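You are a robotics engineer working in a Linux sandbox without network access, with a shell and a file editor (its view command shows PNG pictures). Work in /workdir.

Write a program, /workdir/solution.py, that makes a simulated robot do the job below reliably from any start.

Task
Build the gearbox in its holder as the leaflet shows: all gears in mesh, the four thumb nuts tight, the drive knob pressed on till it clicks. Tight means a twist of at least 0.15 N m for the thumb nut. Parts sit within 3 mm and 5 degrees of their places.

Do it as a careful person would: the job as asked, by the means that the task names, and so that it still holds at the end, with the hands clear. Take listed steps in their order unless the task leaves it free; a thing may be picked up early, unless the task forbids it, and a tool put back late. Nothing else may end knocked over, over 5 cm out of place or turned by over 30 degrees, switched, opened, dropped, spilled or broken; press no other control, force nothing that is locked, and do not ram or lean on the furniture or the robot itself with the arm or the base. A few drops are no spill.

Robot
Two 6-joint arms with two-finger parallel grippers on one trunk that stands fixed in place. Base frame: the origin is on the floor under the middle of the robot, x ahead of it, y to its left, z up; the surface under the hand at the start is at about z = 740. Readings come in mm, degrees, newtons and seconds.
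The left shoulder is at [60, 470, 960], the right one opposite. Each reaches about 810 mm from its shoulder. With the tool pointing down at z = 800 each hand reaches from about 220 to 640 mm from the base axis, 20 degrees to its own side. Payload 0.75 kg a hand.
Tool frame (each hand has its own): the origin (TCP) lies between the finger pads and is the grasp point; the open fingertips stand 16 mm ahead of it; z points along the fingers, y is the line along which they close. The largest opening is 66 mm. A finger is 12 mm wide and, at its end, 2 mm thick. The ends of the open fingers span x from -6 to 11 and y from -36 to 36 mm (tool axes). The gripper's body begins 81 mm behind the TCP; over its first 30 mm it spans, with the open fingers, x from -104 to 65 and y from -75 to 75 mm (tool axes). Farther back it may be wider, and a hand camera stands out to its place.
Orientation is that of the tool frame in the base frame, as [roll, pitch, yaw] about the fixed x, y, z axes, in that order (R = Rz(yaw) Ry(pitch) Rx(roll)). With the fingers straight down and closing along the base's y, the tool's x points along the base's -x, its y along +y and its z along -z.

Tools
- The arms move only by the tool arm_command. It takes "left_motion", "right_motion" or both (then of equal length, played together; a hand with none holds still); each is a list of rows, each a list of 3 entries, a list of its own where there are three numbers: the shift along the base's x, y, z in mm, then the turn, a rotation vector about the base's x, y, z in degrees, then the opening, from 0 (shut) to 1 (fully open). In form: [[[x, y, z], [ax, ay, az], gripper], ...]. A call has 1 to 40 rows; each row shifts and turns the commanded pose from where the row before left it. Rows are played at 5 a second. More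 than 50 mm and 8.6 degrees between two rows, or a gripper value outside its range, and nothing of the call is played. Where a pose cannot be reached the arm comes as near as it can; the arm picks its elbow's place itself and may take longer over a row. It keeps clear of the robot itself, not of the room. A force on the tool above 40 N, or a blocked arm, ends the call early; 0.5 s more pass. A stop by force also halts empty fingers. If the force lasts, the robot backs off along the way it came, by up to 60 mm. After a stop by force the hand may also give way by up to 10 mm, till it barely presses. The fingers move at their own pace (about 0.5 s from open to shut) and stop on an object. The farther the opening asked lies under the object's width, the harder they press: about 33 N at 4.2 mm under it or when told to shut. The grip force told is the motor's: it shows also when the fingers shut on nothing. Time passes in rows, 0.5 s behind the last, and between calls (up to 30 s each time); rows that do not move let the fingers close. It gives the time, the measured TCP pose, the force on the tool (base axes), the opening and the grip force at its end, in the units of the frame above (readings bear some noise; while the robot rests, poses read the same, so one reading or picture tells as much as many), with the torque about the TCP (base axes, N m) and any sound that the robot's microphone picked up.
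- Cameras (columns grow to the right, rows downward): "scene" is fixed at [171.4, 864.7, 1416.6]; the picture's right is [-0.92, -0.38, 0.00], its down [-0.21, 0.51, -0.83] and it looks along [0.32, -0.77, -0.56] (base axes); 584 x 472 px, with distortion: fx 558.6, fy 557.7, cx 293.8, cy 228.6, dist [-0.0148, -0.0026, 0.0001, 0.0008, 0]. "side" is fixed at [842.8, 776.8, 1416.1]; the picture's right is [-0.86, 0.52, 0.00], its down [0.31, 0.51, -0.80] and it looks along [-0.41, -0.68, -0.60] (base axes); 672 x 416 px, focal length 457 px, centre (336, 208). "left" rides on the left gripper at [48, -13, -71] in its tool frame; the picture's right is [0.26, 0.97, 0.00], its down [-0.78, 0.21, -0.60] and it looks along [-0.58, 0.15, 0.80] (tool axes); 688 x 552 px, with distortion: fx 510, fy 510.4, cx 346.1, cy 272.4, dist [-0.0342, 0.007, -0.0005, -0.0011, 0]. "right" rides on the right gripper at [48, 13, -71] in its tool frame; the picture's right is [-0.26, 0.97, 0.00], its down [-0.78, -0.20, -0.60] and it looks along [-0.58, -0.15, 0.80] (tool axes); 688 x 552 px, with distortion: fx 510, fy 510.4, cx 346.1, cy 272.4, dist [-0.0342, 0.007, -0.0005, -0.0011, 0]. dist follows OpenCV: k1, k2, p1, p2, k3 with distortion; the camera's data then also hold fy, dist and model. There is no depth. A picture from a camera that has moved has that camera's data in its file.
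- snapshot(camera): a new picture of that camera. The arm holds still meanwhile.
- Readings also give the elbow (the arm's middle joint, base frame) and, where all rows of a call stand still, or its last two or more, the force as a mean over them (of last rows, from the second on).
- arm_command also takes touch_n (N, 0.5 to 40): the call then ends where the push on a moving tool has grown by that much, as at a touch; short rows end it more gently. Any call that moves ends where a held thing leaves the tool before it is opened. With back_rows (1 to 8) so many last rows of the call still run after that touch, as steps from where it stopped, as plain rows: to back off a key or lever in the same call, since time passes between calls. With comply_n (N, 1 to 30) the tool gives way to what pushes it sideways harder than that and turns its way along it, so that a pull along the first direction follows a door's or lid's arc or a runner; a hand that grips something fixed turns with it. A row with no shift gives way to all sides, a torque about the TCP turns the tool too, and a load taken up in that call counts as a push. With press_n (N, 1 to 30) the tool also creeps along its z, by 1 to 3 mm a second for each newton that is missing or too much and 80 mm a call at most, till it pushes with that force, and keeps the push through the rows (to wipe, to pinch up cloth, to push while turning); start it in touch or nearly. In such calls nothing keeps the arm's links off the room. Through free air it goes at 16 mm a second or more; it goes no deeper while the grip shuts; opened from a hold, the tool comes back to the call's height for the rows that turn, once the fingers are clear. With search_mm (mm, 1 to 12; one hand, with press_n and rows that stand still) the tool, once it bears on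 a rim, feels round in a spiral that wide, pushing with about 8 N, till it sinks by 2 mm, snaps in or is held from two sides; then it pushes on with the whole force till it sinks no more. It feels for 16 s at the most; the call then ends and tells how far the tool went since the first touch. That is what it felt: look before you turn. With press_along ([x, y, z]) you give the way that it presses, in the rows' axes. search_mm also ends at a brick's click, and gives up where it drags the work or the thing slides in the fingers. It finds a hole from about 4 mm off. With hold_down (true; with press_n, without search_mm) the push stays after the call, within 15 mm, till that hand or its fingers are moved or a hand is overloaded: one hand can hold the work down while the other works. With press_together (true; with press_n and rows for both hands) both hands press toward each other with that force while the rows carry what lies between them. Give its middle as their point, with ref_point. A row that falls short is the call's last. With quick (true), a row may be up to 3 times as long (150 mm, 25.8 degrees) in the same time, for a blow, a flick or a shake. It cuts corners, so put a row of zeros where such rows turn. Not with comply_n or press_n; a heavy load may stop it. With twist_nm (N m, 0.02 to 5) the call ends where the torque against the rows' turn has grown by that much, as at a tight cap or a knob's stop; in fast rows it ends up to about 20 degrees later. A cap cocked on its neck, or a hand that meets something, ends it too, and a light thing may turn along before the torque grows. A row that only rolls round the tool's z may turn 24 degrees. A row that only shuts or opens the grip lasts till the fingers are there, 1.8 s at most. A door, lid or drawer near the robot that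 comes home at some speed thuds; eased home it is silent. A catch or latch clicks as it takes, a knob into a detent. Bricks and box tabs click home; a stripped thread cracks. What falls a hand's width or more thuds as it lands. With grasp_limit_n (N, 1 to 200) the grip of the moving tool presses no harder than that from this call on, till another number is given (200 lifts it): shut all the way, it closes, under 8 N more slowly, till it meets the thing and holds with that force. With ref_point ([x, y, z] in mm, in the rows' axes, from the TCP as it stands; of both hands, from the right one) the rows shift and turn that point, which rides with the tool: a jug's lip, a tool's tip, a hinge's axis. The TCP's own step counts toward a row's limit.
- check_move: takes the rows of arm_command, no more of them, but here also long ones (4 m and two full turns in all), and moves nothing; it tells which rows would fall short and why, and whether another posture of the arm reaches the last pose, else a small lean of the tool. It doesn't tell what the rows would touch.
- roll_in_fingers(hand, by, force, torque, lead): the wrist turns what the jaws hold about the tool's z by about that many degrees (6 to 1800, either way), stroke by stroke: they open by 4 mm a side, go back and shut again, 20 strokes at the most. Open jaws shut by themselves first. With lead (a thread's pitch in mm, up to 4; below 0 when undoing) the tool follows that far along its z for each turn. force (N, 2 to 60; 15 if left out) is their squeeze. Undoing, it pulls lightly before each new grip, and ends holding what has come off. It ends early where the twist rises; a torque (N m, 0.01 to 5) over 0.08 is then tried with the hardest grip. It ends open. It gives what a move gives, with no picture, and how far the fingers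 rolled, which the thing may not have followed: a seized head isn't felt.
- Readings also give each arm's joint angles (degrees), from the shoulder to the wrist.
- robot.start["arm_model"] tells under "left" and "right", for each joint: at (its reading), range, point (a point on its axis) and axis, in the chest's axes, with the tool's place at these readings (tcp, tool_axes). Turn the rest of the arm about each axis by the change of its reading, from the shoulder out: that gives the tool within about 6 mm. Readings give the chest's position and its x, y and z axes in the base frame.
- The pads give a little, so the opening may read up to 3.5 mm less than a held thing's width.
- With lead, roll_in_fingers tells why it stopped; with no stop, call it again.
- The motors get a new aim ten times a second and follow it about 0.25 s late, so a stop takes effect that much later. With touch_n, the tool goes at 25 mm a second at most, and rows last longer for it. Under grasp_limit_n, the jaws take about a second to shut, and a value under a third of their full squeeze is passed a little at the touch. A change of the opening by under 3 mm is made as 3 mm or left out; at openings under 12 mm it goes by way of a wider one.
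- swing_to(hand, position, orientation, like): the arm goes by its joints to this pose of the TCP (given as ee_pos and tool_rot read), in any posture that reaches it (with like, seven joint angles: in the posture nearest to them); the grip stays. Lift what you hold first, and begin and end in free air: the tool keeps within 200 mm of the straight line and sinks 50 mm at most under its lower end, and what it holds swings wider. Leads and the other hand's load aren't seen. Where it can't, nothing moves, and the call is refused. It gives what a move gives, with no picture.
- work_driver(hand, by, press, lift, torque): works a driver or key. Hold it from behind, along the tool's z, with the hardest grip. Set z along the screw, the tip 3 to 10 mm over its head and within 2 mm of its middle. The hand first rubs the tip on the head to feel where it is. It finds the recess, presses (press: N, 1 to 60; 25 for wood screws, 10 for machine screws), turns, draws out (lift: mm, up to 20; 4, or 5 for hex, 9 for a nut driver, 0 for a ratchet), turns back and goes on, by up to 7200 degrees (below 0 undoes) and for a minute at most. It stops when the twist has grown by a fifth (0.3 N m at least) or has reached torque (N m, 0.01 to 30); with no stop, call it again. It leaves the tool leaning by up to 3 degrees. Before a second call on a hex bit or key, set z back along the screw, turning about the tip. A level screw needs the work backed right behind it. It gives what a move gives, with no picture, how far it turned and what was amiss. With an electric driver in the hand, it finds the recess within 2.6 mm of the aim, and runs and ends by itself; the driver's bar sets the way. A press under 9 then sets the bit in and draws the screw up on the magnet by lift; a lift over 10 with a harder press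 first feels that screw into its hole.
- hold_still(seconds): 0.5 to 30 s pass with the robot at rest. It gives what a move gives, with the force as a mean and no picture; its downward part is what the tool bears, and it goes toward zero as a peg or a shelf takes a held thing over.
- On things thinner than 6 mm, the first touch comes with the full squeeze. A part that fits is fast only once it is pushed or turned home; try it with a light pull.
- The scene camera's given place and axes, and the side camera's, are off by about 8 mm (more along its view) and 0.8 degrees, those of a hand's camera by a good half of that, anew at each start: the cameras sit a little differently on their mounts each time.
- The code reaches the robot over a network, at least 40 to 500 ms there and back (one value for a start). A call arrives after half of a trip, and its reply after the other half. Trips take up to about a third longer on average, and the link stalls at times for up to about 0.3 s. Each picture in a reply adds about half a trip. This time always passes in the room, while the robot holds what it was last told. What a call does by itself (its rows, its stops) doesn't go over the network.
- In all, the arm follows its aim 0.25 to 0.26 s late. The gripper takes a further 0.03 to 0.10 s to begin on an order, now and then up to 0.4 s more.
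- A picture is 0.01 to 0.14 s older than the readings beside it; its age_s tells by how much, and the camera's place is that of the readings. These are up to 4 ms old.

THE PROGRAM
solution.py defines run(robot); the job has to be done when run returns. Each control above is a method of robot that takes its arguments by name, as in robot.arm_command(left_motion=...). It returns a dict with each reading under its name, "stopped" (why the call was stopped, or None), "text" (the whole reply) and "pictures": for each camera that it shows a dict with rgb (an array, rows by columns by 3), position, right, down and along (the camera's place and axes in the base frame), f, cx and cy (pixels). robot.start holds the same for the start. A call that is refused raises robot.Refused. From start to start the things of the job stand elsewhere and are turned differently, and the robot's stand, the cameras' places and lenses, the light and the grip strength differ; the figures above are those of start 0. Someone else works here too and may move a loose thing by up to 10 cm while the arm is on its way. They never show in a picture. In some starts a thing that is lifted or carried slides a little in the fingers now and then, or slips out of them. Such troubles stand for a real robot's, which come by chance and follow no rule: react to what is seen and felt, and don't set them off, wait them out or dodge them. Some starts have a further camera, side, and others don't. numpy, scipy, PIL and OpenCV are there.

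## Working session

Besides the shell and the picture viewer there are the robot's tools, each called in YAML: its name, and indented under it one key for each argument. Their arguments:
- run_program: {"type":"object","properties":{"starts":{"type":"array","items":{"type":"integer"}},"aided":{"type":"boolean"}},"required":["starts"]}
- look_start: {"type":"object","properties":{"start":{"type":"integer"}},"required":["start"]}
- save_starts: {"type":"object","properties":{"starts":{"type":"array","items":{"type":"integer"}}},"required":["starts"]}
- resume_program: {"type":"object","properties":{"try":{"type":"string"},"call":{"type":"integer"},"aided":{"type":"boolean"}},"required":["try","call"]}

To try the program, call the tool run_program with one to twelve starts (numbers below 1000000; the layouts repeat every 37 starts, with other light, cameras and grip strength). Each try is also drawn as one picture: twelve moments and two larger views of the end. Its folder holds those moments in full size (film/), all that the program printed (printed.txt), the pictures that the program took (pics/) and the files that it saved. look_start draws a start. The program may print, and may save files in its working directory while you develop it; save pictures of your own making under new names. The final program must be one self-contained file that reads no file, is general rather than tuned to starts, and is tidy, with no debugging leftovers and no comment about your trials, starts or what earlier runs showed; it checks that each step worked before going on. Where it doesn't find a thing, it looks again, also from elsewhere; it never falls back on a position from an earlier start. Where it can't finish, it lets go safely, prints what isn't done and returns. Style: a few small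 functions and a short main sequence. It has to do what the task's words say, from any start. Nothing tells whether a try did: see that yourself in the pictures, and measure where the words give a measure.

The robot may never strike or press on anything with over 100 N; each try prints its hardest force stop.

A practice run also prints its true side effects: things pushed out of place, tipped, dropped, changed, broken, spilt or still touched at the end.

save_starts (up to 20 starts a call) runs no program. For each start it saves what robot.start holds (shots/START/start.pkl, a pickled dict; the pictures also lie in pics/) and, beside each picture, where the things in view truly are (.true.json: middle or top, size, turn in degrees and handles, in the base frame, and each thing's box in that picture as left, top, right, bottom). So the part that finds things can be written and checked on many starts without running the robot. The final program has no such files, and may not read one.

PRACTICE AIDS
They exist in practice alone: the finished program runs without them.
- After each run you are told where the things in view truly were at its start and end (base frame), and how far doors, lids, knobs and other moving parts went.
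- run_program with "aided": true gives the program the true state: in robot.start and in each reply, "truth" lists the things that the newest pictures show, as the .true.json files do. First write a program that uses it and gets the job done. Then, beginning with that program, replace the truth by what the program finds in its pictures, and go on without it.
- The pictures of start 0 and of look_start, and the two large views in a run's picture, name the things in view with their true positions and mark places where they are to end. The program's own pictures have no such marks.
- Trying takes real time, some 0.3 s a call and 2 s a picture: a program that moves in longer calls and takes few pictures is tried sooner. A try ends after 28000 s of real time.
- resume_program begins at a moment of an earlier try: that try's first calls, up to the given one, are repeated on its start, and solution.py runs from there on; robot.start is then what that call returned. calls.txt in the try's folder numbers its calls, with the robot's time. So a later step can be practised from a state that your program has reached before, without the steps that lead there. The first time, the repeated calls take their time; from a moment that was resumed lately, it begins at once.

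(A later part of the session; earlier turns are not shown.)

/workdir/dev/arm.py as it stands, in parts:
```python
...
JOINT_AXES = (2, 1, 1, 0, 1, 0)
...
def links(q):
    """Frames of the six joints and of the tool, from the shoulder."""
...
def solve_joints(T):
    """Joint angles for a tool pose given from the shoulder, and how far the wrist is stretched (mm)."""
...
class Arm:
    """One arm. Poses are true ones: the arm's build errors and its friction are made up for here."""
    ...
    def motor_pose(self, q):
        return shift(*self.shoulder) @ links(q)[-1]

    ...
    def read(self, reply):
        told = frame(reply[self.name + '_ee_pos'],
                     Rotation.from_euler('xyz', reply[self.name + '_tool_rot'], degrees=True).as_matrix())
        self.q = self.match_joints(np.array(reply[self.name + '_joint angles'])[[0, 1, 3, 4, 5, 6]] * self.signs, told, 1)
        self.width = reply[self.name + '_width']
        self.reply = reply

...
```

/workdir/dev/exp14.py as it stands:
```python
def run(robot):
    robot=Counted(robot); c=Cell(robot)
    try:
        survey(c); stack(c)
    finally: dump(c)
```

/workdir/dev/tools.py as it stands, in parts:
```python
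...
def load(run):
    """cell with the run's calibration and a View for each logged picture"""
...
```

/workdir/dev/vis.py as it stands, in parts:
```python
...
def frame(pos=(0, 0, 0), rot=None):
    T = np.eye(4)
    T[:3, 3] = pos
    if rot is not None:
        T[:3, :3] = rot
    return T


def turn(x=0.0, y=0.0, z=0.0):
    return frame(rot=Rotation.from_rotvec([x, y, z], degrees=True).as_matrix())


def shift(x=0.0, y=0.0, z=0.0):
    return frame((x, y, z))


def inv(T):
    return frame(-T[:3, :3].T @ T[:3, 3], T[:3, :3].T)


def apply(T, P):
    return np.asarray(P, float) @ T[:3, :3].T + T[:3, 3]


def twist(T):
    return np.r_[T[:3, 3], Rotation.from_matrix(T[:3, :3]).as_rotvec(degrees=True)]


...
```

```bash
cd /workdir/runs; ls; ls 017_start6; wc -l 017_start*/printed.txt; grep -n "==" 017_start6/printed.txt; sed -n '/== output/,/== planet 1/p' 017_start6/printed.txt | cut -c1-200 | grep -v "line " | head -150
```

```text
003_start6
004_start6
005_start6
006_start12
006_start27
006_start4
007_start12
007_start4
008_start4
009_start12
010_start12
011_start0
011_start21
011_start6
012_start12
013_start12
013_start4
014_start12
014_start6
015_start12
016_start12
017_start12
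017_start27
017_start6
calls.txt
film
film.png
log.pkl
marks.pkl
pics
printed.txt
solution.py
   366 017_start12/printed.txt
  1437 017_start27/printed.txt
   446 017_start6/printed.txt
  2249 total
5:== survey: call 86 t 153
23:== output carrier 1: call 113 t 211
170:== ring gear 1: call 281 t 477
192:== planet 1: call 312 t 524
316:== planet 2: call 449 t 728
338:== planet 3: call 480 t 775
386:== middle carrier 1: call 538 t 853
410:== ring gear 2: call 572 t 900
== output carrier 1: call 113 t 211
  place ring gear [-0.15  0.03  0.43  0.01  0.   -0.01] share 0.94 seen 1.00
  grip left merit -3.4 lean 0 swing 4
  place ring gear [-0.01 -0.28 -0.1  -0.    0.04 -0.01] share 0.87 seen 0.30
  at pick [-1.79  0.01 -0.74  0.19 -0.07 -0.13]
  closed [-1.92 -0.04 -0.63  0.18 -0.15 -0.57] 8.8
  in hand [-0.19 -1.59 -0.17 -0.1   0.25  1.66] share 0.81 width 8.8
  relay to [381. 135. 740.]
   sink [ 2.68  6.08 -0.04  0.6   0.03  0.48] [-0.43  1.34 -0.96  0.29  0.42 -0.04] [1.6, 0.0, 4.4]
  place ring gear [-0.09  0.09 -0.4  -0.   -0.06  0.34] share 0.94 seen 1.00
  grip right merit -12.8 lean 35 swing -0
  place ring gear [-0.12 -0.19  0.32 -0.01  0.02 -0.05] share 0.88 seen 0.56
  at pick [ 0.34 -0.57 -0.62  0.09  0.07 -0.54]
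  closed [-0.49  0.05 -1.14 -0.03  0.07 -0.29] 9.0
  in hand [-0.87  0.38  0.49 -0.69  0.94  0.25] share 0.49 width 9.0
  in hand [ 0.77 -0.1  -0.79 -0.94  0.58 -0.72] share 0.47 width 8.8
   dip [-0.38  0.45 84.   -0.08  0.08 -0.07] [ 0.26  1.64  0.14 -0.51 -0.09  0.34]
   sink [ 0.59 -1.63 83.05 -0.31 -0.59 -0.15] [-0.04  1.6   0.36 -0.24 -0.02 -0.  ] [2.5, 1.8, 5.0]
   sink [ 0.86 -1.44 82.92 -0.31 -0.46 -0.17] [ 0.22  1.47  0.43 -0.09  0.04 -0.13] [3.7, 1.2, 7.1]
   sink [ 1.96 -1.74 82.71 -0.28 -0.83  0.17] [-0.02  1.37  0.84 -0.5  -0.33  0.29] [4.6, 2.7, 7.4]
   sink [ 2.96 -1.26 82.28 -0.15 -1.11  0.12] [ 0.31  1.2   0.62 -0.97  0.03  0.61] [8.6, 4.6, 9.5]
   sink [ 1.04 -1.23 82.45 -0.23 -0.69 -0.01] [ 0.31  1.62  0.5  -0.36 -0.25  0.06] [3.0, 1.0, 6.4]
   sink [ 1.47 -2.95 82.3  -0.26 -0.88 -0.03] [ 0.43  1.15  0.85 -0.61 -0.11  0.35] [6.9, 3.1, 10.6]
   sink [ 1.53 -1.86 82.39 -0.41 -0.86  0.05] [ 0.32  1.58  0.46 -0.51 -0.03  0.35] [2.9, 0.8, 8.1]
   sink [ 1.76 -0.82 82.61 -0.23 -0.59  0.02] [ 0.2   1.39  0.6  -0.28 -0.15  0.01] [3.6, 1.9, 4.6]
   sink [ 1.68 -2.11 82.4  -0.29 -0.87 -0.16] [ 0.32  1.49  0.6  -0.5  -0.03  0.08] [7.9, 3.6, 10.8]
   sink [ 0.59 -1.9  82.06 -0.2  -0.97 -0.18] [ 0.1   1.53  0.06 -0.84  0.28  0.51] [5.7, 3.9, 7.2]
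   sink [ 1.19 -2.37 81.87 -0.14 -1.08 -0.06] [ 0.49  1.46  0.57 -0.88 -0.16  0.44] [-1.5, -2.5, 8.4]
   sink [ 0.89 -2.16 82.21  0.03 -0.74 -0.06] [ 0.44  1.22  0.92 -0.53 -0.47  0.08] [7.4, 2.6, 10.0]
  in hand [-0.85 -0.2   1.25 -0.59 -0.14 -1.05] share 0.46 width 9.0
   dip [-1.33 -2.51 86.49 -0.46 -0.31 -0.13] [ 0.13  1.69 -0.59 -0.34  0.14  0.31]
   sink [-0.33 -0.72 82.31 -0.2  -0.62 -0.2 ] [ 0.34  1.67 -0.43 -0.55  0.51  0.43] [5.3, 3.0, 7.6]
   sink [ 0.15 -1.13 81.97 -0.36 -0.9  -0.12] [ 0.38  1.97 -0.39 -0.71  0.39  0.56] [6.4, 3.5, 10.8]
   sink [-0.63 -1.18 81.92 -0.23 -0.64 -0.23] [ 0.38  1.82 -0.3  -0.47  0.31  0.28] [4.8, 1.5, 9.3]
   sink [ 0.91 -1.34 81.94 -0.31 -1.01 -0.29] [ 0.34  1.9  -0.21 -0.76  0.43  0.33] [8.0, 4.0, 11.6]
   sink [ 1.72 -0.56 80.95 -0.43 -0.98  0.03] [ 0.25  1.67 -0.37 -0.86  0.69  0.83] [8.4, 5.2, 9.3]
   sink [ 0.07 -0.76 80.67 -0.39 -0.82 -0.16] [ 0.33  2.06 -0.51 -0.61  0.45  0.46] [5.4, 1.5, 10.0]
   sink [-0.12 -2.17 80.55 -0.38 -0.73 -0.21] [ 0.4   1.66 -0.06 -0.5   0.36  0.39] [7.4, 3.2, 10.0]
   sink [ 0.12 -0.81 80.62 -0.46 -0.78 -0.07] [ 0.32  2.07 -0.45 -0.53  0.39  0.49] [4.1, 1.9, 9.1]
   sink [ 0.13  0.06 80.6  -0.22 -0.46 -0.1 ] [ 0.22  1.82 -0.22 -0.25  0.18  0.09] [1.1, 0.1, 7.3]
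   sink [ 0.27 -1.46 80.47 -0.53 -0.89 -0.11] [ 0.35  2.01 -0.42 -0.62  0.52  0.59] [6.8, 3.3, 12.1]
   sink [-0.86 -0.01 80.62 -0.17 -0.71 -0.07] [ 0.06  2.02 -0.68 -0.68  0.32  0.57] [-10.3, -6.7, 4.5]
   sink [ 0.43 -1.19 80.32 -0.37 -0.98  0.2 ] [ 0.44  1.84 -0.15 -0.84  0.13  0.89] [7.0, 3.2, 11.1]
   sink [-0.55 -1.47 80.33  0.   -0.58  0.33] [ 0.53  1.39  0.6  -0.52 -0.65  0.54] [1.5, -1.7, 8.1]
  in hand [ 1.94 -0.24 -0.53  0.39 -0.69  0.66] share 0.44 width 9.2
   dip [ 1.33 -1.53 89.38 -0.28 -0.43 -0.12] [ 0.31  1.81 -0.58 -0.47  0.43  0.2 ]
   sink [ 0.39  1.36 83.92  0.19 -0.26  0.11] [ 0.19  1.36  0.11 -0.3  -0.2   0.07] [3.9, 2.0, 1.5]
   sink [-0.07 -0.73 81.66 -0.45 -0.46  0.22] [ 0.29  1.71 -0.08 -0.23  0.1   0.51] [2.1, 0.8, 4.6]
   sink [ 0.25 -1.05 81.48 -0.42 -0.72  0.08] [ 0.34  1.88 -0.1  -0.45  0.12  0.48] [-2.5, -3.0, 4.1]
   sink [-0.68 -0.56 82.22 -0.13 -0.36  0.04] [ 0.34  1.72  0.18 -0.14 -0.32  0.05] [-0.6, -1.4, 3.5]
   sink [ 0.89  0.22 79.96 -0.26 -0.53  0.39] [ 0.25  1.59  0.15 -0.39 -0.16  0.54] [2.4, 1.6, 5.1]
   sink [ 1.11 -0.07 79.34 -0.37 -0.58  0.32] [ 0.22  1.73  0.16 -0.32 -0.14  0.43] [2.0, -0.1, 5.8]
   sink [-0.82 -0.09 77.8  -0.41 -0.21  0.25] [ 0.25  1.74 -0.28 -0.04  0.13  0.46] [2.3, 1.4, 2.5]
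   sink [-0.11 -0.1  76.08 -0.21 -0.63  0.5 ] [ 0.07  1.69  0.01 -0.59 -0.29  0.87] [1.3, 4.3, 3.0]
   sink [ 0.73 -0.03 74.22 -0.49 -0.47  0.41] [ 0.21  1.72 -0.03 -0.24  0.02  0.61] [3.6, 2.5, 2.4]
   sink [ 0.75 -0.14 71.78 -0.57 -0.46  0.47] [ 0.2   1.69 -0.09 -0.24  0.13  0.74] [3.6, 2.4, 3.0]
   sink [ 0.86 -0.06 70.4  -0.58 -0.47  0.45] [ 0.18  1.79 -0.08 -0.2   0.07  0.64] [4.3, 3.4, 2.2]
   sink [ 0.06  0.02 67.66 -0.66 -0.43  0.59] [ 0.24  1.82 -0.39 -0.26  0.24  1.02] [5.0, 4.9, 1.5]
   sink [ 0.89 -0.25 68.33 -0.58 -0.62  0.46] [ 0.24  1.95 -0.05 -0.31 -0.08  0.67] [1.9, 2.7, 2.7]
   sink [-0.55 -0.22 68.24 -0.37 -0.38  0.37] [ 0.32  1.78 -0.14 -0.22 -0.09  0.61] [1.5, 2.1, 2.5]
   sink [ 0.92 -0.01 66.03 -0.39 -0.65  0.46] [ 0.27  1.67 -0.06 -0.54  0.03  0.85] [-1.2, -0.5, 1.8]
   sink [ 0.12 -0.07 64.43 -0.36 -0.63  0.44] [ 0.34  1.82 -0.22 -0.54 -0.02  0.89] [5.6, 3.1, 2.6]
   sink [-0.16  0.17 62.05 -0.42 -0.56  0.37] [ 0.3   1.88 -0.48 -0.49  0.21  0.9 ] [3.2, 1.2, 1.1]
   sink [ 0.84 -0.01 62.8  -0.41 -0.83  0.39] [ 0.31  2.02 -0.24 -0.66 -0.02  0.85] [2.4, 2.3, 3.4]
   sink [-0.48 -0.33 62.78 -0.53 -0.42  0.24] [ 0.27  1.93 -0.45 -0.22  0.27  0.64] [2.6, 2.4, 2.7]
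   sink [ 0.71 -0.15 62.08 -0.54 -0.41  0.33] [ 0.17  1.85 -0.04 -0.09 -0.    0.41] [3.3, 2.6, 2.5]
   sink [-0.62  0.21 59.22 -0.23 -0.33  0.48] [-0.01  1.51 -0.13 -0.35 -0.08  0.83] [3.5, 4.9, 1.9]
   sink [-0.6  -0.18 58.24 -0.52 -0.62  0.36] [ 0.35  2.09 -0.64 -0.52  0.24  0.98] [-3.6, -1.8, 1.3]
   sink [-2.77 -0.28 52.79 -0.35 -0.21  0.2 ] [ 0.43  1.67 -0.92 -0.38  0.59  1.06] [-6.0, -5.3, 0.0]
   sink [ 0.48  0.4  54.32 -0.57 -0.79  0.39] [ 0.27  2.33 -0.68 -0.62  0.21  0.96] [1.6, 1.2, 3.7]
   sink [ 0.59  1.15 55.7  -0.29 -0.6   0.33] [ 0.21  2.05 -0.46 -0.49  0.04  0.64] [0.6, 0.3, 2.3]
   sink [ 0.    0.13 53.08 -0.4  -0.56  0.5 ] [ 0.32  1.78 -0.33 -0.53  0.07  1.02] [2.9, 3.8, 2.3]
   sink [ 0.14  0.16 51.76 -0.5  -0.62  0.5 ] [ 0.3   1.96 -0.45 -0.53  0.13  1.04] [-1.7, -0.8, 1.7]
   sink [-0.3   0.22 50.9  -0.41 -0.55  0.48] [ 0.33  2.   -0.41 -0.45 -0.04  0.9 ] [3.6, 2.5, 2.8]
   sink [-1.21  0.23 50.96 -0.37 -0.54  0.37] [ 0.39  2.07 -0.75 -0.56  0.18  1.02] [1.6, 0.3, 2.6]
   sink [ 0.5   0.18 50.64 -0.32 -0.58  0.49] [ 0.3   1.87 -0.04 -0.42 -0.27  0.7 ] [1.3, 2.1, 1.8]
   sink [ 0.45  0.27 48.71 -0.23 -0.56  0.54] [ 0.32  1.5  -0.03 -0.59 -0.11  0.98] [0.0, 0.8, 1.8]
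   sink [-0.16  0.07 48.76 -0.32 -0.58  0.39] [ 0.34  2.02 -0.26 -0.44 -0.18  0.7 ] [0.2, 0.8, 3.5]
   sink [-0.47 -0.96 46.87 -0.36 -0.52  0.39] [ 0.4   1.53 -0.08 -0.5   0.03  0.95] [0.9, -0.2, 1.8]
   sink [ 0.32  0.62 46.91 -0.3  -0.83  0.51] [ 0.36  2.09 -0.5  -0.83 -0.05  1.13] [0.2, 0.4, 2.1]
   sink [-0.56  1.96 46.56 -0.19 -0.51  0.28] [ 0.24  2.17 -1.02 -0.62  0.29  0.84] [-8.0, -7.1, 1.1]
   sink [ 0.83 -0.03 45.22 -0.5  -0.8   0.38] [ 0.29  1.93 -0.48 -0.75  0.31  1.1 ] [-1.6, -0.9, 2.1]
   sink [ 0.02  0.1  43.65 -0.44 -0.66  0.34] [ 0.31  1.98 -0.56 -0.61  0.24  0.98] [4.6, 4.2, 1.6]
   sink [-0.25  0.53 42.26 -0.41 -0.68  0.33] [ 0.32  2.11 -0.8  -0.7   0.32  1.07] [4.4, 3.8, 3.0]
   sink [ 0.12  0.15 42.34 -0.52 -0.78  0.33] [ 0.31  2.22 -0.76 -0.72  0.32  1.07] [4.0, 3.7, 1.4]
   sink [-0.75 -0.05 43.9  -0.35 -0.64  0.29] [ 0.38  2.13 -0.62 -0.59  0.09  0.89] [3.6, 1.8, 3.3]
   sink [ 0.75 -0.06 43.13 -0.38 -0.7   0.34] [ 0.29  1.89 -0.23 -0.58  0.03  0.8 ] [4.1, 3.0, 2.9]
   sink [ 0.2   0.46 40.83 -0.24 -0.49  0.46] [ 0.29  1.56 -0.2  -0.54  0.03  0.92] [5.8, 5.2, 1.6]
   sink [-0.46  0.14 39.91 -0.45 -0.74  0.41] [ 0.38  2.14 -0.79 -0.77  0.26  1.23] [-0.5, -0.5, 2.1]
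   sink [-1.43 -0.89 38.11 -0.34 -0.52  0.38] [ 0.48  1.7  -0.39 -0.59  0.09  1.13] [7.5, 4.3, 2.1]
   sink [-0.93  0.33 38.03 -0.22 -0.57  0.15] [ 0.36  2.21 -0.66 -0.53  0.01  0.63] [-7.0, -5.0, 2.0]
   sink [ 0.34  1.59 38.79 -0.14 -0.67  0.19] [ 0.23  2.12 -0.75 -0.72  0.18  0.71] [-8.2, -4.9, 2.3]
   sink [-0.19 -0.03 37.08 -0.33 -0.48  0.2 ] [ 0.28  1.91 -0.36 -0.37  0.09  0.57] [3.2, 4.5, 2.7]
   sink [ 0.62  0.41 36.86 -0.16 -0.86  0.36] [ 0.37  1.97 -0.34 -0.89 -0.12  0.95] [-4.7, -3.1, 2.4]
   sink [-0.71  0.02 36.32 -0.39 -0.58  0.19] [ 0.33  1.99 -0.76 -0.6   0.39  0.92] [3.5, 2.8, 1.7]
   sink [ 0.77 -0.1  34.78 -0.52 -0.81  0.36] [ 0.29  1.93 -0.55 -0.78  0.38  1.15] [-1.1, 0.7, 1.8]
   sink [ 0.62  0.01 34.48 -0.3  -0.53  0.29] [ 0.25  1.89 -0.06 -0.34 -0.18  0.45] [-1.8, -1.2, 2.9]
   sink [-0.65 -0.1  34.43 -0.17 -0.75  0.24] [ 0.44  1.91 -0.55 -0.86  0.09  1.02] [3.3, 2.2, 2.5]
   sink [ 1.03 -0.35 33.8  -0.34 -0.59  0.08] [ 0.21  1.84 -0.07 -0.36  0.05  0.31] [2.4, 1.2, 1.8]
   sink [ 0.74  0.48 31.13 -0.3  -0.52  0.58] [-0.08  1.46 -0.1  -0.58  0.02  1.07] [3.1, 3.7, 1.0]
   sink [ 0.65  0.11 30.12 -0.62 -0.69  0.36] [ 0.23  2.07 -0.66 -0.6   0.42  1.04] [3.5, 2.8, 2.7]
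   sink [ 0.68 -0.05 30.06 -0.55 -0.62  0.22] [ 0.21  2.1  -0.51 -0.43  0.28  0.67] [2.3, 3.2, 3.3]
   sink [-0.7  -0.36 31.06 -0.33 -0.45  0.01] [ 0.3   2.05 -0.49 -0.3   0.15  0.38] [3.5, 2.4, 2.4]
   sink [ 1.1   0.05 28.2  -0.58 -0.66  0.22] [ 0.17  1.83 -0.56 -0.6   0.6   0.92] [5.5, 5.6, 1.4]
   sink [ 0.99  0.05 27.99 -0.57 -0.64  0.22] [ 0.18  2.09 -0.52 -0.46  0.35  0.69] [1.2, 1.4, 2.6]
   sink [-0.43 -0.28 28.36 -0.27 -0.47  0.09] [ 0.31  1.91 -0.35 -0.36  0.07  0.46] [1.0, 1.1, 2.6]
   sink [ 1.14  0.11 26.71 -0.46 -0.6   0.29] [ 0.19  1.84 -0.28 -0.47  0.21  0.71] [4.5, 3.4, 1.9]
   sink [ 0.94 -0.   25.66 -0.51 -0.63  0.27] [ 0.21  1.95 -0.42 -0.5   0.28  0.76] [3.9, 3.1, 2.2]
   sink [ 1.   -0.1  25.42 -0.47 -0.62  0.2 ] [ 0.2   2.   -0.33 -0.43  0.18  0.58] [2.1, 1.7, 3.1]
   sink [-0.41 -0.65 25.36 -0.12 -0.39  0.21] [ 0.36  1.64  0.15 -0.26 -0.35  0.34] [-2.4, -1.3, 2.1]
   sink [ 1.1   0.06 23.74 -0.14 -0.6   0.39] [ 0.28  1.61  0.2  -0.51 -0.34  0.59] [2.1, 2.7, 2.1]
   sink [ 1.31  0.14 21.35 -0.39 -0.74  0.53] [ 0.27  1.68 -0.17 -0.75  0.06  1.14] [-1.6, -0.1, 2.1]
   sink [ 1.35 -0.24 21.37 -0.29 -0.75  0.29] [ 0.27  1.85 -0.03 -0.61 -0.14  0.65] [1.9, 1.9, 3.3]
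   sink [-0.36 -0.17 20.54 -0.29 -0.61  0.25] [ 0.36  1.82 -0.49 -0.67  0.2   0.95] [3.9, 1.5, 2.1]
   sink [ 0.99 -0.24 18.85 -0.26 -0.67  0.24] [ 0.28  1.72 -0.08 -0.6  -0.01  0.67] [-5.6, -4.3, 2.2]
   sink [ 1.12 -0.07 17.4  -0.34 -0.67  0.28] [ 0.25  1.79 -0.18 -0.59  0.07  0.74] [-7.1, -4.8, 2.1]
   sink [ 1.12 -0.04 15.3  -0.3  -0.68  0.25] [ 0.25  1.73 -0.19 -0.65  0.11  0.76] [-7.1, -5.1, 0.7]
   sink [ 0.96 -0.41 13.82  0.06 -0.51  0.2 ] [ 0.31  1.48 -0.25 -0.35 -0.62  0.13] [-13.7, -11.2, 3.4]
   sink [ 0.82  0.24 10.55 -0.16 -0.42  0.19] [ 0.2   1.56  0.04 -0.34 -0.07  0.36] [6.0, 3.8, 1.6]
   sink [ 1.19 -0.62 11.32 -0.15 -0.75  0.38] [ 0.36  1.79 -0.53 -0.59 -0.53  0.6 ] [-6.3, -5.2, 3.7]
   sink [-0.06 -0.1  12.25  0.2  -0.5   0.33] [ 0.42  1.61 -0.4  -0.43 -0.85  0.32] [-13.2, -12.4, 2.8]
   sink [ 1.11  0.37  7.99 -0.06 -0.72  0.43] [ 0.32  1.4   0.03 -0.88 -0.12  1.04] [5.1, 3.3, 1.9]
   sink [ 1.06 -0.41  8.89 -0.11 -0.68  0.24] [ 0.32  1.87 -0.62 -0.5  -0.48  0.38] [-5.9, -6.3, 2.0]
   sink [-0.52 -0.42  8.84 -0.1  -0.47  0.2 ] [ 0.38  1.75 -0.9  -0.44 -0.24  0.53] [-12.9, -10.6, 2.1]
   sink [ 1.02 -0.52  8.78 -0.15 -0.49  0.27] [ 0.27  1.71 -0.42 -0.22 -0.53  0.18] [-8.4, -7.0, 3.0]
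   sink [ 1.83  0.82  5.35 -0.15 -0.64  0.5 ] [ 0.21  1.26  0.1  -0.78  0.    1.02] [-3.4, -1.1, -0.7]
   sink [ 1.34 -0.62  7.11  0.01 -0.63  0.28] [ 0.33  1.78 -0.25 -0.34 -0.84  0.11] [-5.3, -5.2, 2.7]
   sink [ 0.14 -0.86  1.59 -0.14 -0.53 -0.01] [ 0.33  1.11  0.02 -0.71  0.35  0.76] [11.0, 10.1, -0.5]
  inserted True 1.588215956871295
  place ring gear [-0.01  0.58  0.33 -0.06 -0.05  0.06] share 0.91 seen 0.88
== ring gear 1: call 281 t 477
  place planet gear [-0.49 -0.09  0.22 -0.02  0.   -0.03] share 0.83 seen 1.00
  grip right merit -14.5 lean 35 swing -19
  place planet gear [ 0.64  0.08 -0.41  0.01 -0.01 -0.02] share 0.80 seen 0.90
  at pick [-2.91  2.35 -0.87 -0.52 -0.66  0.02]
  closed [-3.58  2.53 -1.13 -0.42 -0.72 -0.02] 13.7
  in hand [ 0.49  3.15  0.67  0.61 -0.11 -0.19] share 0.86 width 13.7
  in hand [-0.13  0.02  0.06  0.02  0.03 -0.07] share 0.82 width 13.7
   dip [ 0.23  0.78 19.22  0.2  -0.17 -0.37] [ 0.17  1.35 -0.82  0.57  0.75 -0.26]
   sink [-0.12 -2.14 11.74 -0.28  0.02  0.18] [-0.05  1.36 -0.2   0.06  0.13  0.33] [-5.5, -6.7, 5.1]
   sink [-0.99 -0.84  0.8  -0.35 -0.06  0.26] [ 0.12  1.08 -0.36  0.44  0.5  -0.11] [-5.8, -6.1, 2.7]
  inserted True 0.7962749053120888
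  place output carrier [ 1.29 -0.06 -0.56 -0.08 -0.24 -0.87] share 0.84 seen 0.88
  place planet gear [ 0.45  0.29  0.5  -0.12  0.2  -1.7 ] share 0.80 seen 1.00
== planet 1: call 312 t 524
```

```bash
cd /workdir/dev; cat f10.py f13.py f14.py; cat > h1.py <<'EOF'
from tools import *
from cell import *
import sys
def commands(run):
    D=pickle.load(open(f'/workdir/runs/{run}/log.pkl','rb'))
    class Rb: start=pickle.load(open('/workdir/shots/%s/start.pkl'%run.split('start')[1],'rb'))
    out={}
    for h in ('left','right'):
        a=Arm(Rb,h); T=a.motor_pose(a.q); L=[]
        for call,k,kw,r in D['trace']:
            rows=kw.get(h+'_motion')
            if rows is None: continue
            qs=[]
            for s,t,g in rows:
                T=frame(T[:3,3]+s,(turn(*t)@T)[:3,:3]); qs.append(solve_joints(inv(shift(*a.shoulder))@T)[0])
            q0=a.q.copy(); a.read(r)
            L.append(dict(call=call,cmd=np.array(qs),q=a.q.copy(),q0=q0,stopped=r['stopped'],F=np.array(r[h+'_contact_force']),M=np.array(r[h+'_moment']),w=a.width,t=r['time']))
            if r['stopped']: T=a.motor_pose(a.q)
        out[h]=L
    return out
if __name__=='__main__':
    O=commands(sys.argv[1])
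    for l in O[sys.argv[2]][int(sys.argv[3]):int(sys.argv[4])]:
        c=l['cmd']; d=c[-1]-c[max(len(c)-4,0)]
        print(l['call'],len(c),l['q'].round(1),'dq',(l['q']-l['q0']).round(2),'lead',(c[-1]-l['q']).round(2),l['F'],l['stopped'] or '')
EOF
python3 h1.py 017_start6 right 0 70
```

```text
from tools import *
from cell import *
import sys
c,V,D=load(sys.argv[1]); P={p.name:p for p in PARTS}
last=None
for i,v in enumerate(V):
    if v.tag=='held' and last=='place':
        p=P[v.log['part']]; H=v.arm.mount@v.log['T']; pad=apply(inv(H),PAD)
        if p in(OUTPUT,MIDDLE): ax=PINS[np.argmin(np.linalg.norm(PINS-pad[:2],axis=1))]
        elif p is RING: ax=pad[:2]/np.linalg.norm(pad[:2])*39.3
        else: ax=np.zeros(2)
        print(i,p.name,v.arm.name,'grip point in tool',apply(H,(*ax,pad[2]))-PAD,'pad z in part %.1f'%pad[2],'width',v.log['width'])
    last=v.tag
for a in c.arms: print(a.errors)
from tools import *
from cell import *
import sys
for run in ('016_start12','014_start12','014_start6'):
  c,V,D=load(run); TR={t[0]:t for t in D['trace']}
  for a in c.arms:
    A=[];b=[];J=[];K=[]
    for v in V:
        t=TR.get(v.log['call']-1)
        if not t or v.arm is not a: continue
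        T=toolpose(t[3],a.name); C=campose(v.log['pic'])
        A.append(np.c_[np.eye(3),T[:3,:3]]); b.append(C[:3,3]-(T@a.given_mount)[:3,3])
        q=np.array(t[3][a.name+'_joint angles'])[[0,1,3,4,5,6]]*a.signs
        J.append(gap(a.motor_pose(q),T)); K.append(gap(a.motor_pose(q)@a.given_mount,C))
    if not A: continue
    A=np.vstack(A);b=np.concatenate(b); x=np.linalg.lstsq(A,b,rcond=None)[0]
    print(run,a.name,len(J),x,'res',(A@x-b).reshape(-1,3).std(0),'\n   ee-FK',np.mean(J,0),np.std(J,0),'\n   cam-FK',np.mean(K,0),np.std(K,0))
for s in (0,6,12):
    st=pickle.load(open(f'/workdir/shots/{s}/start.pkl','rb')); print(s,st['chest position'],[st['arm_model'][h]['point'][1] for h in('left','right')])
    for h in('left','right'): print(twist(inv(toolpose(st,h))@campose(st['pictures'][h])))
import json,glob,numpy as np
for s in range(37):
    T={}
    for f in glob.glob(f'/workdir/shots/{s}/pics/*.true.json'):
        d=json.load(open(f))
        for t in (d if isinstance(d,list) else d.get('things',[])):
            c=t.get('centre') or t.get('middle'); T[(t['name'],tuple(c))]=1
    near=[(n[:6],int(c[0]),int(c[1])) for n,c in T if c[0]<295]
    far=[(n[:6],int(c[0]),int(c[1])) for n,c in T if np.hypot(c[0]-60,abs(c[1])-470)>660]
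    print(s,near,'far',far)
2 11 [ -0.6 -16.2 116.    0.5  80.1  -0.6] dq [-30.44 -29.17  30.78   0.53  -2.27 -30.31] lead [ 0.4  -0.81  0.88 -0.42 -0.56  0.43] [7.4 0.3 1.4] 
22 8 [-15.    2.1 102.7   0.6 105.8   0.4] dq [-14.42  18.27 -13.21   0.07  25.64   0.99] lead [ 0.06  1.09 -0.11 -0.56 -0.22 -0.02] [-5.5  2.2 -2. ] 
24 8 [-11.9  24.5  66.9   0.4  99.3  -0. ] dq [  3.05  22.42 -35.8   -0.22  -6.53  -0.45] lead [ 0.29  0.19  0.25 -0.52 -0.43  0.04] [-10.4   2.6  -2.5] 
26 7 [ 8.  23.8 67.5  0.5 99.2  0.1] dq [19.96 -0.7   0.53  0.14 -0.06  0.14] lead [ 0.35 -1.81  0.47 -0.65 -0.31 -0.03] [ 3.4 -1.  -3.7] 
28 8 [ 15.    1.1 101.9   0.6 106.3  -0. ] dq [  6.95 -22.71  34.47   0.09   7.07  -0.12] lead [ 0.47 -0.8   1.03 -0.64 -0.49  0.15] [ 7.8  1.6 -1.1] 
30 8 [28.1 24.  67.8  0.4 98.9  0.3] dq [ 13.11  22.86 -34.17  -0.22  -7.38   0.33] lead [ 0.32  0.79 -0.56 -0.62 -0.15  0.08] [-8.7 -4.6 -2.5] 
32 8 [ 42.    3.5  99.5   0.3 106.7   0. ] dq [ 13.89 -20.49  31.69  -0.08   7.76  -0.29] lead [ 0.41 -1.04  1.01 -0.46 -0.46  0.08] [ 6.1  6.7 -0.7] 
34 7 [ 47.9  25.3  65.8   0.3 101.3  -0.2] dq [  5.92  21.84 -33.65  -0.01  -5.35  -0.2 ] lead [ 0.45  0.91 -0.82 -0.52  0.04  0.25] [-5.9 -7.5 -1.9] 
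36 6 [ 65.9  24.4  68.3   0.4 109.5   0.1] dq [18.   -0.87  2.43  0.08  8.18  0.28] lead [ 0.51 -1.83  0.95 -0.58 -0.19  0.23] [4.1 9.7 0.5] 
38 6 [ 68.1   3.   99.9   0.3 106.5   0.1] dq [  2.19 -21.43  31.69  -0.03  -3.01   0.02] lead [ 0.49 -0.86  0.73 -0.46 -0.52 -0.  ] [3.6 7.1 1.1] 
40 17 [ -0.4 -16.7 116.6   0.4  79.9  -0.6] dq [-68.48 -19.73  16.67   0.08 -26.54  -0.72] lead [ 0.45 -0.51  0.71 -0.73 -0.79  0.67] [6.2 0.2 1.7] 
64 15 [47.9 42.6 48.9  0.4 89.2  2.9] dq [ 48.34  59.34 -67.74  -0.     9.25   3.5 ] lead [ 0.3   0.97 -1.49 -0.7   0.87  0.25] [ -9.6 -10.8  -2.3] 
66 5 [ 47.6  44.8  44.1   0.3 105.    5. ] dq [-0.34  2.15 -4.79 -0.09 15.85  2.1 ] lead [-0.08  0.93 -1.12 -0.55  0.64 -0.08] [-10.1 -11.9  -2.4] 
68 8 [52.  48.7 42.9 -1.  87.2 39. ] dq [  4.36   3.93  -1.2   -1.32 -17.85  33.93] lead [ 0.04  1.2  -1.78  0.    1.08  0.26] [-2.7 -2.7  1.6] 
70 13 [ 42.4  35.4  71.1   1.2  58.5 -30.9] dq [ -9.58 -13.34  28.27   2.22 -28.67 -69.85] lead [ 0.17 -2.28  0.42 -1.15 -0.65  0.69] [ 8.8  8.3 -1. ] 
72 13 [ 61.9  32.9  78.  -30.4  50.4  64.4] dq [ 19.46  -2.48   6.83 -31.62  -8.1   95.34] lead [-0.11  0.77 -1.35  0.77  0.72 -0.56] [ -4.1 -10.   -0.9] 
74 8 [47.2 26.2 90.4 -2.1 30.3  6. ] dq [-14.69  -6.63  12.41  28.33 -20.14 -58.43] lead [ 0.08 -1.64 -0.57 -0.46  0.56  0.56] [ 7.   8.3 -2.1] 
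76 8 [ 33.   27.6  86.6  28.9  45.3 -56.2] dq [-14.15   1.37  -3.82  30.97  15.02 -62.22] lead [ 0.26  0.54 -0.78 -1.36 -0.38  1.09] [-8.3 -4.3  0.1] 
78 13 [52.  39.4 62.5 -3.7 62.4 40.1] dq [ 18.96  11.78 -24.09 -32.65  17.08  96.31] lead [ 0.06  1.24 -2.14  0.27  1.35 -0.07] [-7.2 -9.7 -1.6] 
80 13 [ 42.4  49.5  41.    0.6  89.  -30.3] dq [ -9.6   10.14 -21.53   4.35  26.66 -70.42] lead [ 0.22  0.01  0.04 -1.14 -0.47  0.19] [-9.8 -9.  -1.7] 
82 18 [58.7 44.5 37.5 -2.5 97.7 75.4] dq [ 16.36  -5.07  -3.49  -3.12   8.67 105.71] lead [-0.29 -1.85  0.03  0.95  0.08  0.06] [3.6 3.9 0. ] 
84 23 [ 34.7  45.8  35.5   0.9  99.6 -67.6] dq [ -24.      1.33   -1.96    3.43    1.89 -142.96] lead [ 0.25 -0.97  1.87 -1.39 -1.89 -0.04] [-14.   -8.8  -4.9] 
86 22 [  0.5 -15.  116.8  -0.1  77.2   2.4] dq [-34.21 -60.74  81.26  -0.99 -22.43  69.98] lead [ 0.23 -0.76  0.67 -0.58 -0.05  0.84] [ 7.2 -0.3  1.3] 
135 22 [64.3 55.6 50.  -0.6 61.9  4.1] dq [ 63.79  70.6  -66.81  -0.5  -15.3    1.63] lead [ 0.33  1.11 -1.56 -0.66  1.21  0.6 ] [1.2 3.3 2.4] 
137 5 [64.3 52.1 43.4 -0.1 73.4  3.9] dq [ 0.01 -3.59 -6.61  0.46 11.51 -0.11] lead [ 0.28 -1.49 -2.67 -0.69  1.56  0.53] [ 0.2 -0.4 -3.8] 
138 11 [66.5 57.6 53.5 -0.3 32.5  2.6] dq [  2.14   5.59  10.12  -0.17 -40.9   -1.33] lead [ 0.25  0.92 -1.6  -0.95  1.06  0.99] [0.7 0.2 2.3] 
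140 5 [66.3 59.9 52.3 -0.4 31.4  2.7] dq [-0.15  2.27 -1.18 -0.08 -1.1   0.11] lead [ 0.04  0.92 -2.4  -0.95  0.99  1.05] [ -4.6 -11.4   3.5] 
141 2 [66.3 59.9 50.9  0.1 31.4  2.6] dq [-0.03 -0.04 -1.38  0.49  0.01 -0.13] lead [ 0.3   0.68 -2.05 -1.44  1.04  1.18] [ -5.8 -12.8   2.2] 
142 2 [66.4 60.  51.6 -0.9 31.4  2.6] dq [ 0.09  0.07  0.67 -1.02  0.03  0.01] lead [ 0.35  0.5  -1.51 -1.32  0.96  1.09] [2.1 5.3 1.4] 
143 3 [66.4 60.6 51.9 -1.  31.1  2.6] dq [ 0.02  0.61  0.3  -0.08 -0.34  0.01] lead [ 0.32  0.85 -1.67 -1.24  1.23  1.08] [-1.2 -3.6  1.3] 
144 1 [66.4 60.6 51.8 -0.8 31.2  2.7] dq [ 0.01  0.   -0.13  0.2   0.14  0.09] lead [ 0.07 -0.3  -1.62 -0.54  0.83  0.48] [ -3.9 -11.1  -1. ] 
145 1 [66.4 60.6 51.7 -0.8 31.3  2.7] dq [ 0.01  0.   -0.07  0.    0.05  0.  ] lead [ 0.06 -0.3  -1.55 -0.55  0.77  0.48] [-3.9 -8.6 -0.4] 
146 6 [66.4 58.7 50.7  0.1 34.9  2.2] dq [-0.03 -1.82 -0.96  0.9   3.65 -0.47] lead [ 0.1  -2.33 -1.67 -1.3   0.67  0.9 ] [-0.5  0.1 -4.6] 
148 6 [66.4 53.8 39.7  0.2 50.1  2.2] dq [ -0.01  -4.92 -11.04   0.14  15.18  -0.01] lead [ 0.29 -2.73 -1.13 -0.87  0.69  0.69] [ 0.5  0.1 -4.5] 
149 11 [ 38.   48.1  51.5  34.2  62.9 -65.4] dq [-28.35  -5.74  11.84  34.    12.76 -67.61] lead [ 0.25 -0.4   0.73 -0.63 -1.33  0.21] [-3.1 -1.7  1.8] 
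151 7 [ 38.6  48.5  53.6  33.6  59.8 -66.4] dq [ 0.57  0.41  2.01 -0.6  -3.12 -0.99] lead [ 0.55 -0.38  0.82 -1.27 -1.55  0.32] [-1.4 -0.2  2.4] 
152 2 [ 38.8  48.6  54.3  32.9  58.4 -66.7] dq [ 0.2   0.07  0.77 -0.75 -1.4  -0.32] lead [ 0.55 -0.9   0.66 -1.35 -1.43  0.65] [4.7 2.7 1.4] 
153 3 [ 38.9  49.   54.6  32.8  58.2 -66.7] dq [ 0.04  0.47  0.26 -0.14 -0.14  0.01] lead [ 0.51 -0.17  0.59 -1.17 -1.35  0.59] [1.3 1.1 2.3] 
154 4 [ 38.7  49.2  54.7  33.5  57.5 -67.5] dq [-0.18  0.17  0.17  0.75 -0.67 -0.79] lead [ 0.21 -0.23  0.85 -0.86 -1.32  0.23] [2.5 1.8 5. ] 
155 4 [ 38.9  49.5  54.1  33.2  57.7 -67. ] dq [ 0.2   0.31 -0.62 -0.3   0.19  0.48] lead [ 0.47 -0.35  0.91 -0.73 -1.26  0.1 ] [3.7 1.2 7.1] 
156 4 [ 38.6  49.5  54.3  33.8  57.7 -67.9] dq [-0.22 -0.01  0.21  0.61  0.01 -0.87] lead [ 0.24 -0.46  1.35 -1.12 -1.64  0.52] [4.6 2.7 7.4] 
157 4 [ 38.5  49.3  54.9  34.3  57.4 -68.3] dq [-0.11 -0.2   0.57  0.49 -0.29 -0.42] lead [ 0.57 -0.62  1.1  -1.59 -1.26  0.85] [8.6 4.6 9.5] 
158 4 [ 38.7  49.3  54.7  33.7  57.6 -67.7] dq [ 0.13 -0.   -0.2  -0.61  0.14  0.6 ] lead [ 0.56 -0.22  1.02 -0.97 -1.56  0.29] [3.  1.  6.4] 
159 4 [ 38.6  49.3  54.8  33.9  57.4 -67.9] dq [-0.02  0.01  0.09  0.23 -0.19 -0.19] lead [ 0.68 -0.67  1.33 -1.24 -1.4   0.59] [ 6.9  3.1 10.6] 
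160 4 [ 38.6  49.3  54.7  33.8  57.4 -68. ] dq [ 0.    0.02 -0.06 -0.08 -0.03 -0.1 ] lead [ 0.58 -0.26  0.98 -1.12 -1.34  0.58] [2.9 0.8 8.1] 
161 4 [ 38.7  49.7  53.9  33.5  58.  -67.4] dq [ 0.03  0.36 -0.87 -0.39  0.64  0.62] lead [ 0.45 -0.44  1.1  -0.89 -1.45  0.24] [3.6 1.9 4.6] 
162 4 [ 38.7  49.4  54.6  33.8  57.4 -67.7] dq [-0.02 -0.28  0.71  0.37 -0.61 -0.32] lead [ 0.57 -0.35  1.11 -1.11 -1.34  0.31] [ 7.9  3.6 10.8] 
163 4 [ 38.3  49.8  54.   34.3  58.7 -69.3] dq [-0.39  0.39 -0.64  0.49  1.27 -1.59] lead [ 0.33 -0.32  0.6  -1.35 -1.04  0.66] [5.7 3.9 7.2] 
164 4 [ 38.5  49.5  54.7  34.2  57.5 -68.1] dq [ 0.22 -0.33  0.71 -0.08 -1.2   1.18] lead [ 0.74 -0.38  1.09 -1.49 -1.47  0.67] [-1.5 -2.5  8.4] 
165 4 [ 38.8  49.1  55.2  33.5  56.6 -66.2] dq [ 0.32 -0.39  0.52 -0.7  -0.83  1.88] lead [ 0.72 -0.59  1.36 -1.26 -1.75  0.41] [ 7.4  2.6 10. ] 
166 5 [ 38.9  48.9  51.6  32.4  60.5 -65.1] dq [ 0.05 -0.23 -3.57 -1.17  3.89  1.06] lead [ 0.38 -3.02  0.89 -0.98 -1.32  0.23] [-0.6 -1.7 -4.2] 
168 5 [ 38.8  48.9  53.7  32.7  59.4 -66.2] dq [-0.03  0.03  2.07  0.37 -1.13 -1.05] lead [ 0.39 -2.86  1.42 -0.79 -1.71  0.22] [ 9.7  7.6 -1.7] 
169 2 [ 38.8  48.9  53.9  32.7  59.  -66.1] dq [-0.    0.01  0.24 -0.02 -0.38  0.08] lead [ 0.43 -2.64  1.66 -0.78 -2.28  0.15] [ 5.5  4.4 -1.2] 
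170 2 [ 38.6  48.8  53.9  32.8  58.4 -66.3] dq [-0.26 -0.07 -0.03  0.11 -0.64 -0.17] lead [ 0.35 -2.52  0.33 -0.9  -1.63  0.32] [-0.7 -1.6 -3.2] 
171 2 [ 38.6  48.9  54.8  33.   58.1 -67.2] dq [ 0.03  0.04  0.91  0.23 -0.24 -0.88] lead [ 0.64 -2.6   0.88 -1.09 -1.4   0.64] [ 3.8  2.8 -3.3] 
172 2 [ 38.9  48.8  54.8  32.8  58.1 -66.7] dq [ 0.32 -0.03  0.02 -0.2  -0.06  0.52] lead [ 0.51 -2.56  0.47 -0.89 -1.35  0.13] [-2.3 -2.3 -4.6] 
173 2 [ 38.6  48.8  54.5  32.9  58.1 -67. ] dq [-0.26 -0.07 -0.3   0.01  0.05 -0.3 ] lead [ 0.32 -2.49  0.49 -0.91 -1.39  0.43] [-1.5 -0.4 -3.7] 
174 3 [ 38.6  48.9  54.6  33.   58.  -67.2] dq [-0.06  0.12  0.07  0.16 -0.11 -0.22] lead [ 0.39 -0.2   0.7  -1.02 -1.39  0.56] [0.2 1.  2.3] 
175 4 [ 38.6  49.   55.4  33.7  57.3 -67.7] dq [ 0.06  0.09  0.76  0.68 -0.71 -0.52] lead [ 0.59 -0.25  0.9  -1.22 -1.03  0.68] [5.3 3.  7.6] 
176 4 [ 38.6  49.   55.6  34.   56.9 -68.2] dq [-0.05 -0.02  0.24  0.34 -0.35 -0.49] lead [ 0.64  0.04  0.97 -1.36 -1.17  0.79] [ 6.4  3.5 10.8] 
177 4 [ 38.7  49.2  54.9  33.6  57.3 -67.5] dq [ 0.12  0.29 -0.67 -0.41  0.39  0.68] lead [ 0.64 -0.11  1.06 -1.13 -1.25  0.52] [4.8 1.5 9.3] 
178 4 [ 38.6  49.1  55.4  34.1  56.9 -68. ] dq [-0.08 -0.19  0.53  0.48 -0.47 -0.49] lead [ 0.6  -0.04  1.15 -1.4  -1.13  0.57] [ 8.   4.  11.6] 
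179 4 [ 38.6  48.9  55.9  34.2  56.7 -68.6] dq [-0.03 -0.16  0.49  0.12 -0.16 -0.59] lead [ 0.5  -0.25  0.96 -1.51 -0.85  1.08] [8.4 5.2 9.3] 
180 4 [ 38.6  49.   55.8  34.   56.7 -68.2] dq [ 0.04  0.06 -0.13 -0.23  0.03  0.38] lead [ 0.58  0.12  0.86 -1.25 -1.11  0.69] [ 5.4  1.5 10. ] 
181 4 [ 38.7  48.9  55.8  33.9  56.7 -68.1] dq [ 0.02 -0.02  0.02 -0.11 -0.    0.13] lead [ 0.66 -0.27  1.28 -1.15 -1.18  0.64] [ 7.4  3.2 10. ] 
182 4 [ 38.7  49.   55.8  33.9  56.7 -68.3] dq [-0.01  0.04 -0.06  0.05  0.02 -0.2 ] lead [ 0.57  0.13  0.93 -1.17 -1.18  0.72] [4.1 1.9 9.1] 
183 4 [ 38.7  49.4  54.8  33.5  57.5 -67.6] dq [ 0.    0.42 -0.96 -0.44  0.73  0.68] lead [ 0.47 -0.12  1.16 -0.9  -1.39  0.31] [1.1 0.1 7.3] 
184 4 [ 38.6  49.   55.7  34.   56.6 -68.4] dq [-0.04 -0.36  0.93  0.53 -0.85 -0.77] lead [ 0.61  0.06  0.95 -1.27 -1.05  0.82] [ 6.8  3.3 12.1] 
185 4 [ 38.3  49.4  54.8  34.2  58.4 -69.5] dq [-0.31  0.4  -0.92  0.19  1.78 -1.13] lead [ 0.29  0.06  0.75 -1.24 -1.27  0.72] [-10.3  -6.7   4.5] 
186 4 [ 38.5  49.2  55.5  34.3  57.  -68.7] dq [ 0.22 -0.23  0.64  0.02 -1.38  0.83] lead [ 0.69 -0.11  1.23 -1.48 -1.44  1.12] [ 7.   3.2 11.1] 
```

```bash
cd /workdir/dev; cat > h2.py <<'EOF'
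from tools import *
from cell import *
import sys
def grav(q):
    F=links(q); pts=[(0.79,apply(F[1],(12,0,205))),(0.32,apply(F[2],(105,0,0))),(0.41,apply(F[3],(51,0,0))),(0.115,apply(F[4],(47,0,0))),(0.7,apply(F[5],(0,0,0)))]
    out=[]
    for j,(T,a) in enumerate(zip(F,JOINT_AXES)):
        out.append(sum(m*np.cross(p-T[:3,3],(0,0,-9.81))@T[:3,a]/1000 for i,(m,p) in enumerate(pts) if i+1>=j))
    return np.array(out)
def data(run,h):
    D=pickle.load(open(f'/workdir/runs/{run}/log.pkl','rb'))
    class Rb: start=pickle.load(open('/workdir/shots/%s/start.pkl'%run.split('start')[1],'rb'))
    a=Arm(Rb,h); T0=T=a.motor_pose(a.q); L=[]
    for call,k,kw,r in D['trace']:
        rows=kw.get(h+'_motion')
        if rows is None: continue
        Ts=[T]
        for s,t,g in rows:
            T=frame(T[:3,3]+s,(turn(*t)@T)[:3,:3]); Ts.append(T)
        q0=a.q.copy(); a.read(r)
        if r['stopped']: break
        L.append(dict(call=call,T=Ts,q=a.q.copy(),q0=q0,F=np.array(r[h+'_contact_force']),M=np.array(r[h+'_moment']),w=a.width,t=r['time'],g=grav(a.q)))
    return a,T0,L
if __name__=='__main__':
  for run in sys.argv[1:]:
   for h in ('left','right'):
    a,T0,L=data(run,h); S=inv(shift(*a.shoulder))
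    # long moves only
    M=[l for l in L if len(l['T'])>5]
    def cmd(T,x): return solve_joints(S@frame(T[:3,3]+x[:3],(T@turn(*x[3:6]))[:3,:3]))[0]
    for l in M:
        c=np.array([cmd(T,np.zeros(6)) for T in l['T'][-6:]]); d=c[-1]-c[-3]; e=c[-1]-c[0]
        l['dir']=np.sign(d)*(np.abs(l['q']-l['q0'])>1.5)*(np.abs(d)>0.1)*(np.sign(d)==np.sign(e))*(np.sign(d)==np.sign(l['q']-l['q0']))
    Dm=np.array([l['dir'] for l in M]); G=np.array([l['g'] for l in M]); Q=np.array([l['q'] for l in M])
    def res(x):
        lead=np.array([cmd(l['T'][-1],x) for l in M])-Q
        return ((lead-(-x[6:12]*G+Dm*(x[12:18]+x[18:24]*np.abs(G))))*np.abs(Dm))
    r=least_squares(lambda x:np.r_[res(x).ravel(),x[6:12]*.01,x[18:24]*.01],np.zeros(24),loss='soft_l1',f_scale=.1); x=r.x; R=res(x)
    print(run,h,len(M),'start',twist(T0)[:3],'off',x[:6],'\n  sag',x[6:12],'f0',x[12:18],'f1',x[18:24],'\n  rms',np.sqrt((R**2).sum(0)/np.abs(Dm).sum(0)),'mad',np.array([np.median(np.abs(R[Dm[:,j]!=0,j])) for j in range(6)]),np.abs(Dm).sum(0),'G range',G.min(0),G.max(0))
EOF
python3 h2.py 017_start6 017_start12 017_start27
```

```text
017_start6 left 77 start [ 340.8    96.2  1015.89] off [ 1.38  0.17 10.01  1.01 -0.78 -0.12] 
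  sag [-0.    0.18  0.14  1.55 -0.04  0.  ] f0 [0.17 0.41 0.38 0.37 0.27 0.12] f1 [-0.    0.09 -0.01 -3.58 -0.17  0.  ] 
  rms [18.26 15.21 17.91  4.92  4.2  11.8 ] mad [0.12 0.12 0.13 0.19 0.21 0.27] [24. 41. 31. 10. 48. 19.] G range [ 0.    2.39  2.69 -0.45 -0.4   0.  ] [ 0.   10.05  3.95  0.24  0.39  0.  ]
017_start6 right 44 start [ 424.5  -260.7   996.49] off [ 0.98 -0.29  6.4  -0.51 -0.86  0.07] 
  sag [ 0.    0.18  0.08 -0.86  0.2  -0.  ] f0 [0.1  0.53 2.14 0.05 0.31 0.15] f1 [ 0.    0.11 -0.46  0.7  -0.83  0.  ] 
  rms [0.12 0.72 0.44 0.46 0.26 0.31] mad [0.09 0.2  0.36 0.14 0.18 0.13] [23. 31. 33. 10. 33. 20.] G range [ 0.    2.87  2.97 -0.38 -0.39  0.  ] [0.   9.78 4.19 0.28 0.46 0.  ]
017_start12 left 108 start [ 324.1   143.62 1022.29] off [ 1.05 -0.78  7.28  1.08 -0.81 -0.12] 
  sag [ 0.    0.19  0.1   0.06  0.   -0.  ] f0 [0.19 0.56 0.59 0.03 0.29 0.19] f1 [ 0.    0.08 -0.04  0.68 -0.31  0.  ] 
  rms [0.1  0.26 0.34 0.29 0.31 0.27] mad [0.07 0.17 0.16 0.2  0.17 0.2 ] [28. 76. 62. 24. 76. 37.] G range [ 0.    2.41  1.85 -0.36 -0.39  0.  ] [0.   9.9  4.23 0.26 0.5  0.  ]
017_start12 right 35 start [ 266.11 -115.59 1078.01] off [ 0.55 -0.62  9.26 -1.03 -0.81 -0.03] 
  sag [ 0.    0.2   0.17 -0.16  0.13  0.  ] f0 [ 0.19  0.76  0.64  0.31 -0.03  0.26] f1 [-0.    0.06 -0.04  1.01  1.27  0.  ] 
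  rms [0.1  0.29 0.43 0.27 0.28 0.31] mad [0.05 0.17 0.13 0.14 0.15 0.19] [23. 27. 23.  9. 27. 15.] G range [ 0.    2.86  2.22 -0.27 -0.39  0.  ] [0.   9.86 4.16 0.28 0.5  0.  ]
017_start27 left 98 start [ 346.9    72.82 1022.59] off [ 1.05 -0.82 10.04  1.23 -0.7  -0.06] 
  sag [0.   0.15 0.16 0.47 0.79 0.  ] f0 [0.16 0.32 0.81 0.17 0.21 0.19] f1 [ 0.    0.13 -0.11 -0.13 -0.29  0.  ] 
  rms [0.26 0.46 0.75 0.18 0.33 0.22] mad [0.08 0.23 0.3  0.11 0.2  0.11] [26. 61. 56. 19. 69. 30.] G range [ 0.    2.85  2.26 -0.3  -0.39  0.  ] [0.   9.83 4.02 0.45 0.36 0.  ]
017_start27 right 114 start [ 363.   -208.09  994.91] off [ 0.07 -1.55 -9.27 -0.32 -1.24 -1.38] 
  sag [ 0.    0.21 -0.45  2.71  0.17  0.  ] f0 [ 0.27  0.55  2.46 -0.14 -0.79  0.55] f1 [ 0.    0.03 -0.55  6.13  1.75  0.  ] 
  rms [0.26 2.82 1.89 1.77 2.36 1.59] mad [0.09 1.15 1.1  0.7  1.29 0.72] [27. 45. 68. 36. 73. 60.] G range [ 0.    2.77  2.32 -0.25 -0.4   0.  ] [ 0.   10.2   4.14  0.29  0.49  0.  ]
```

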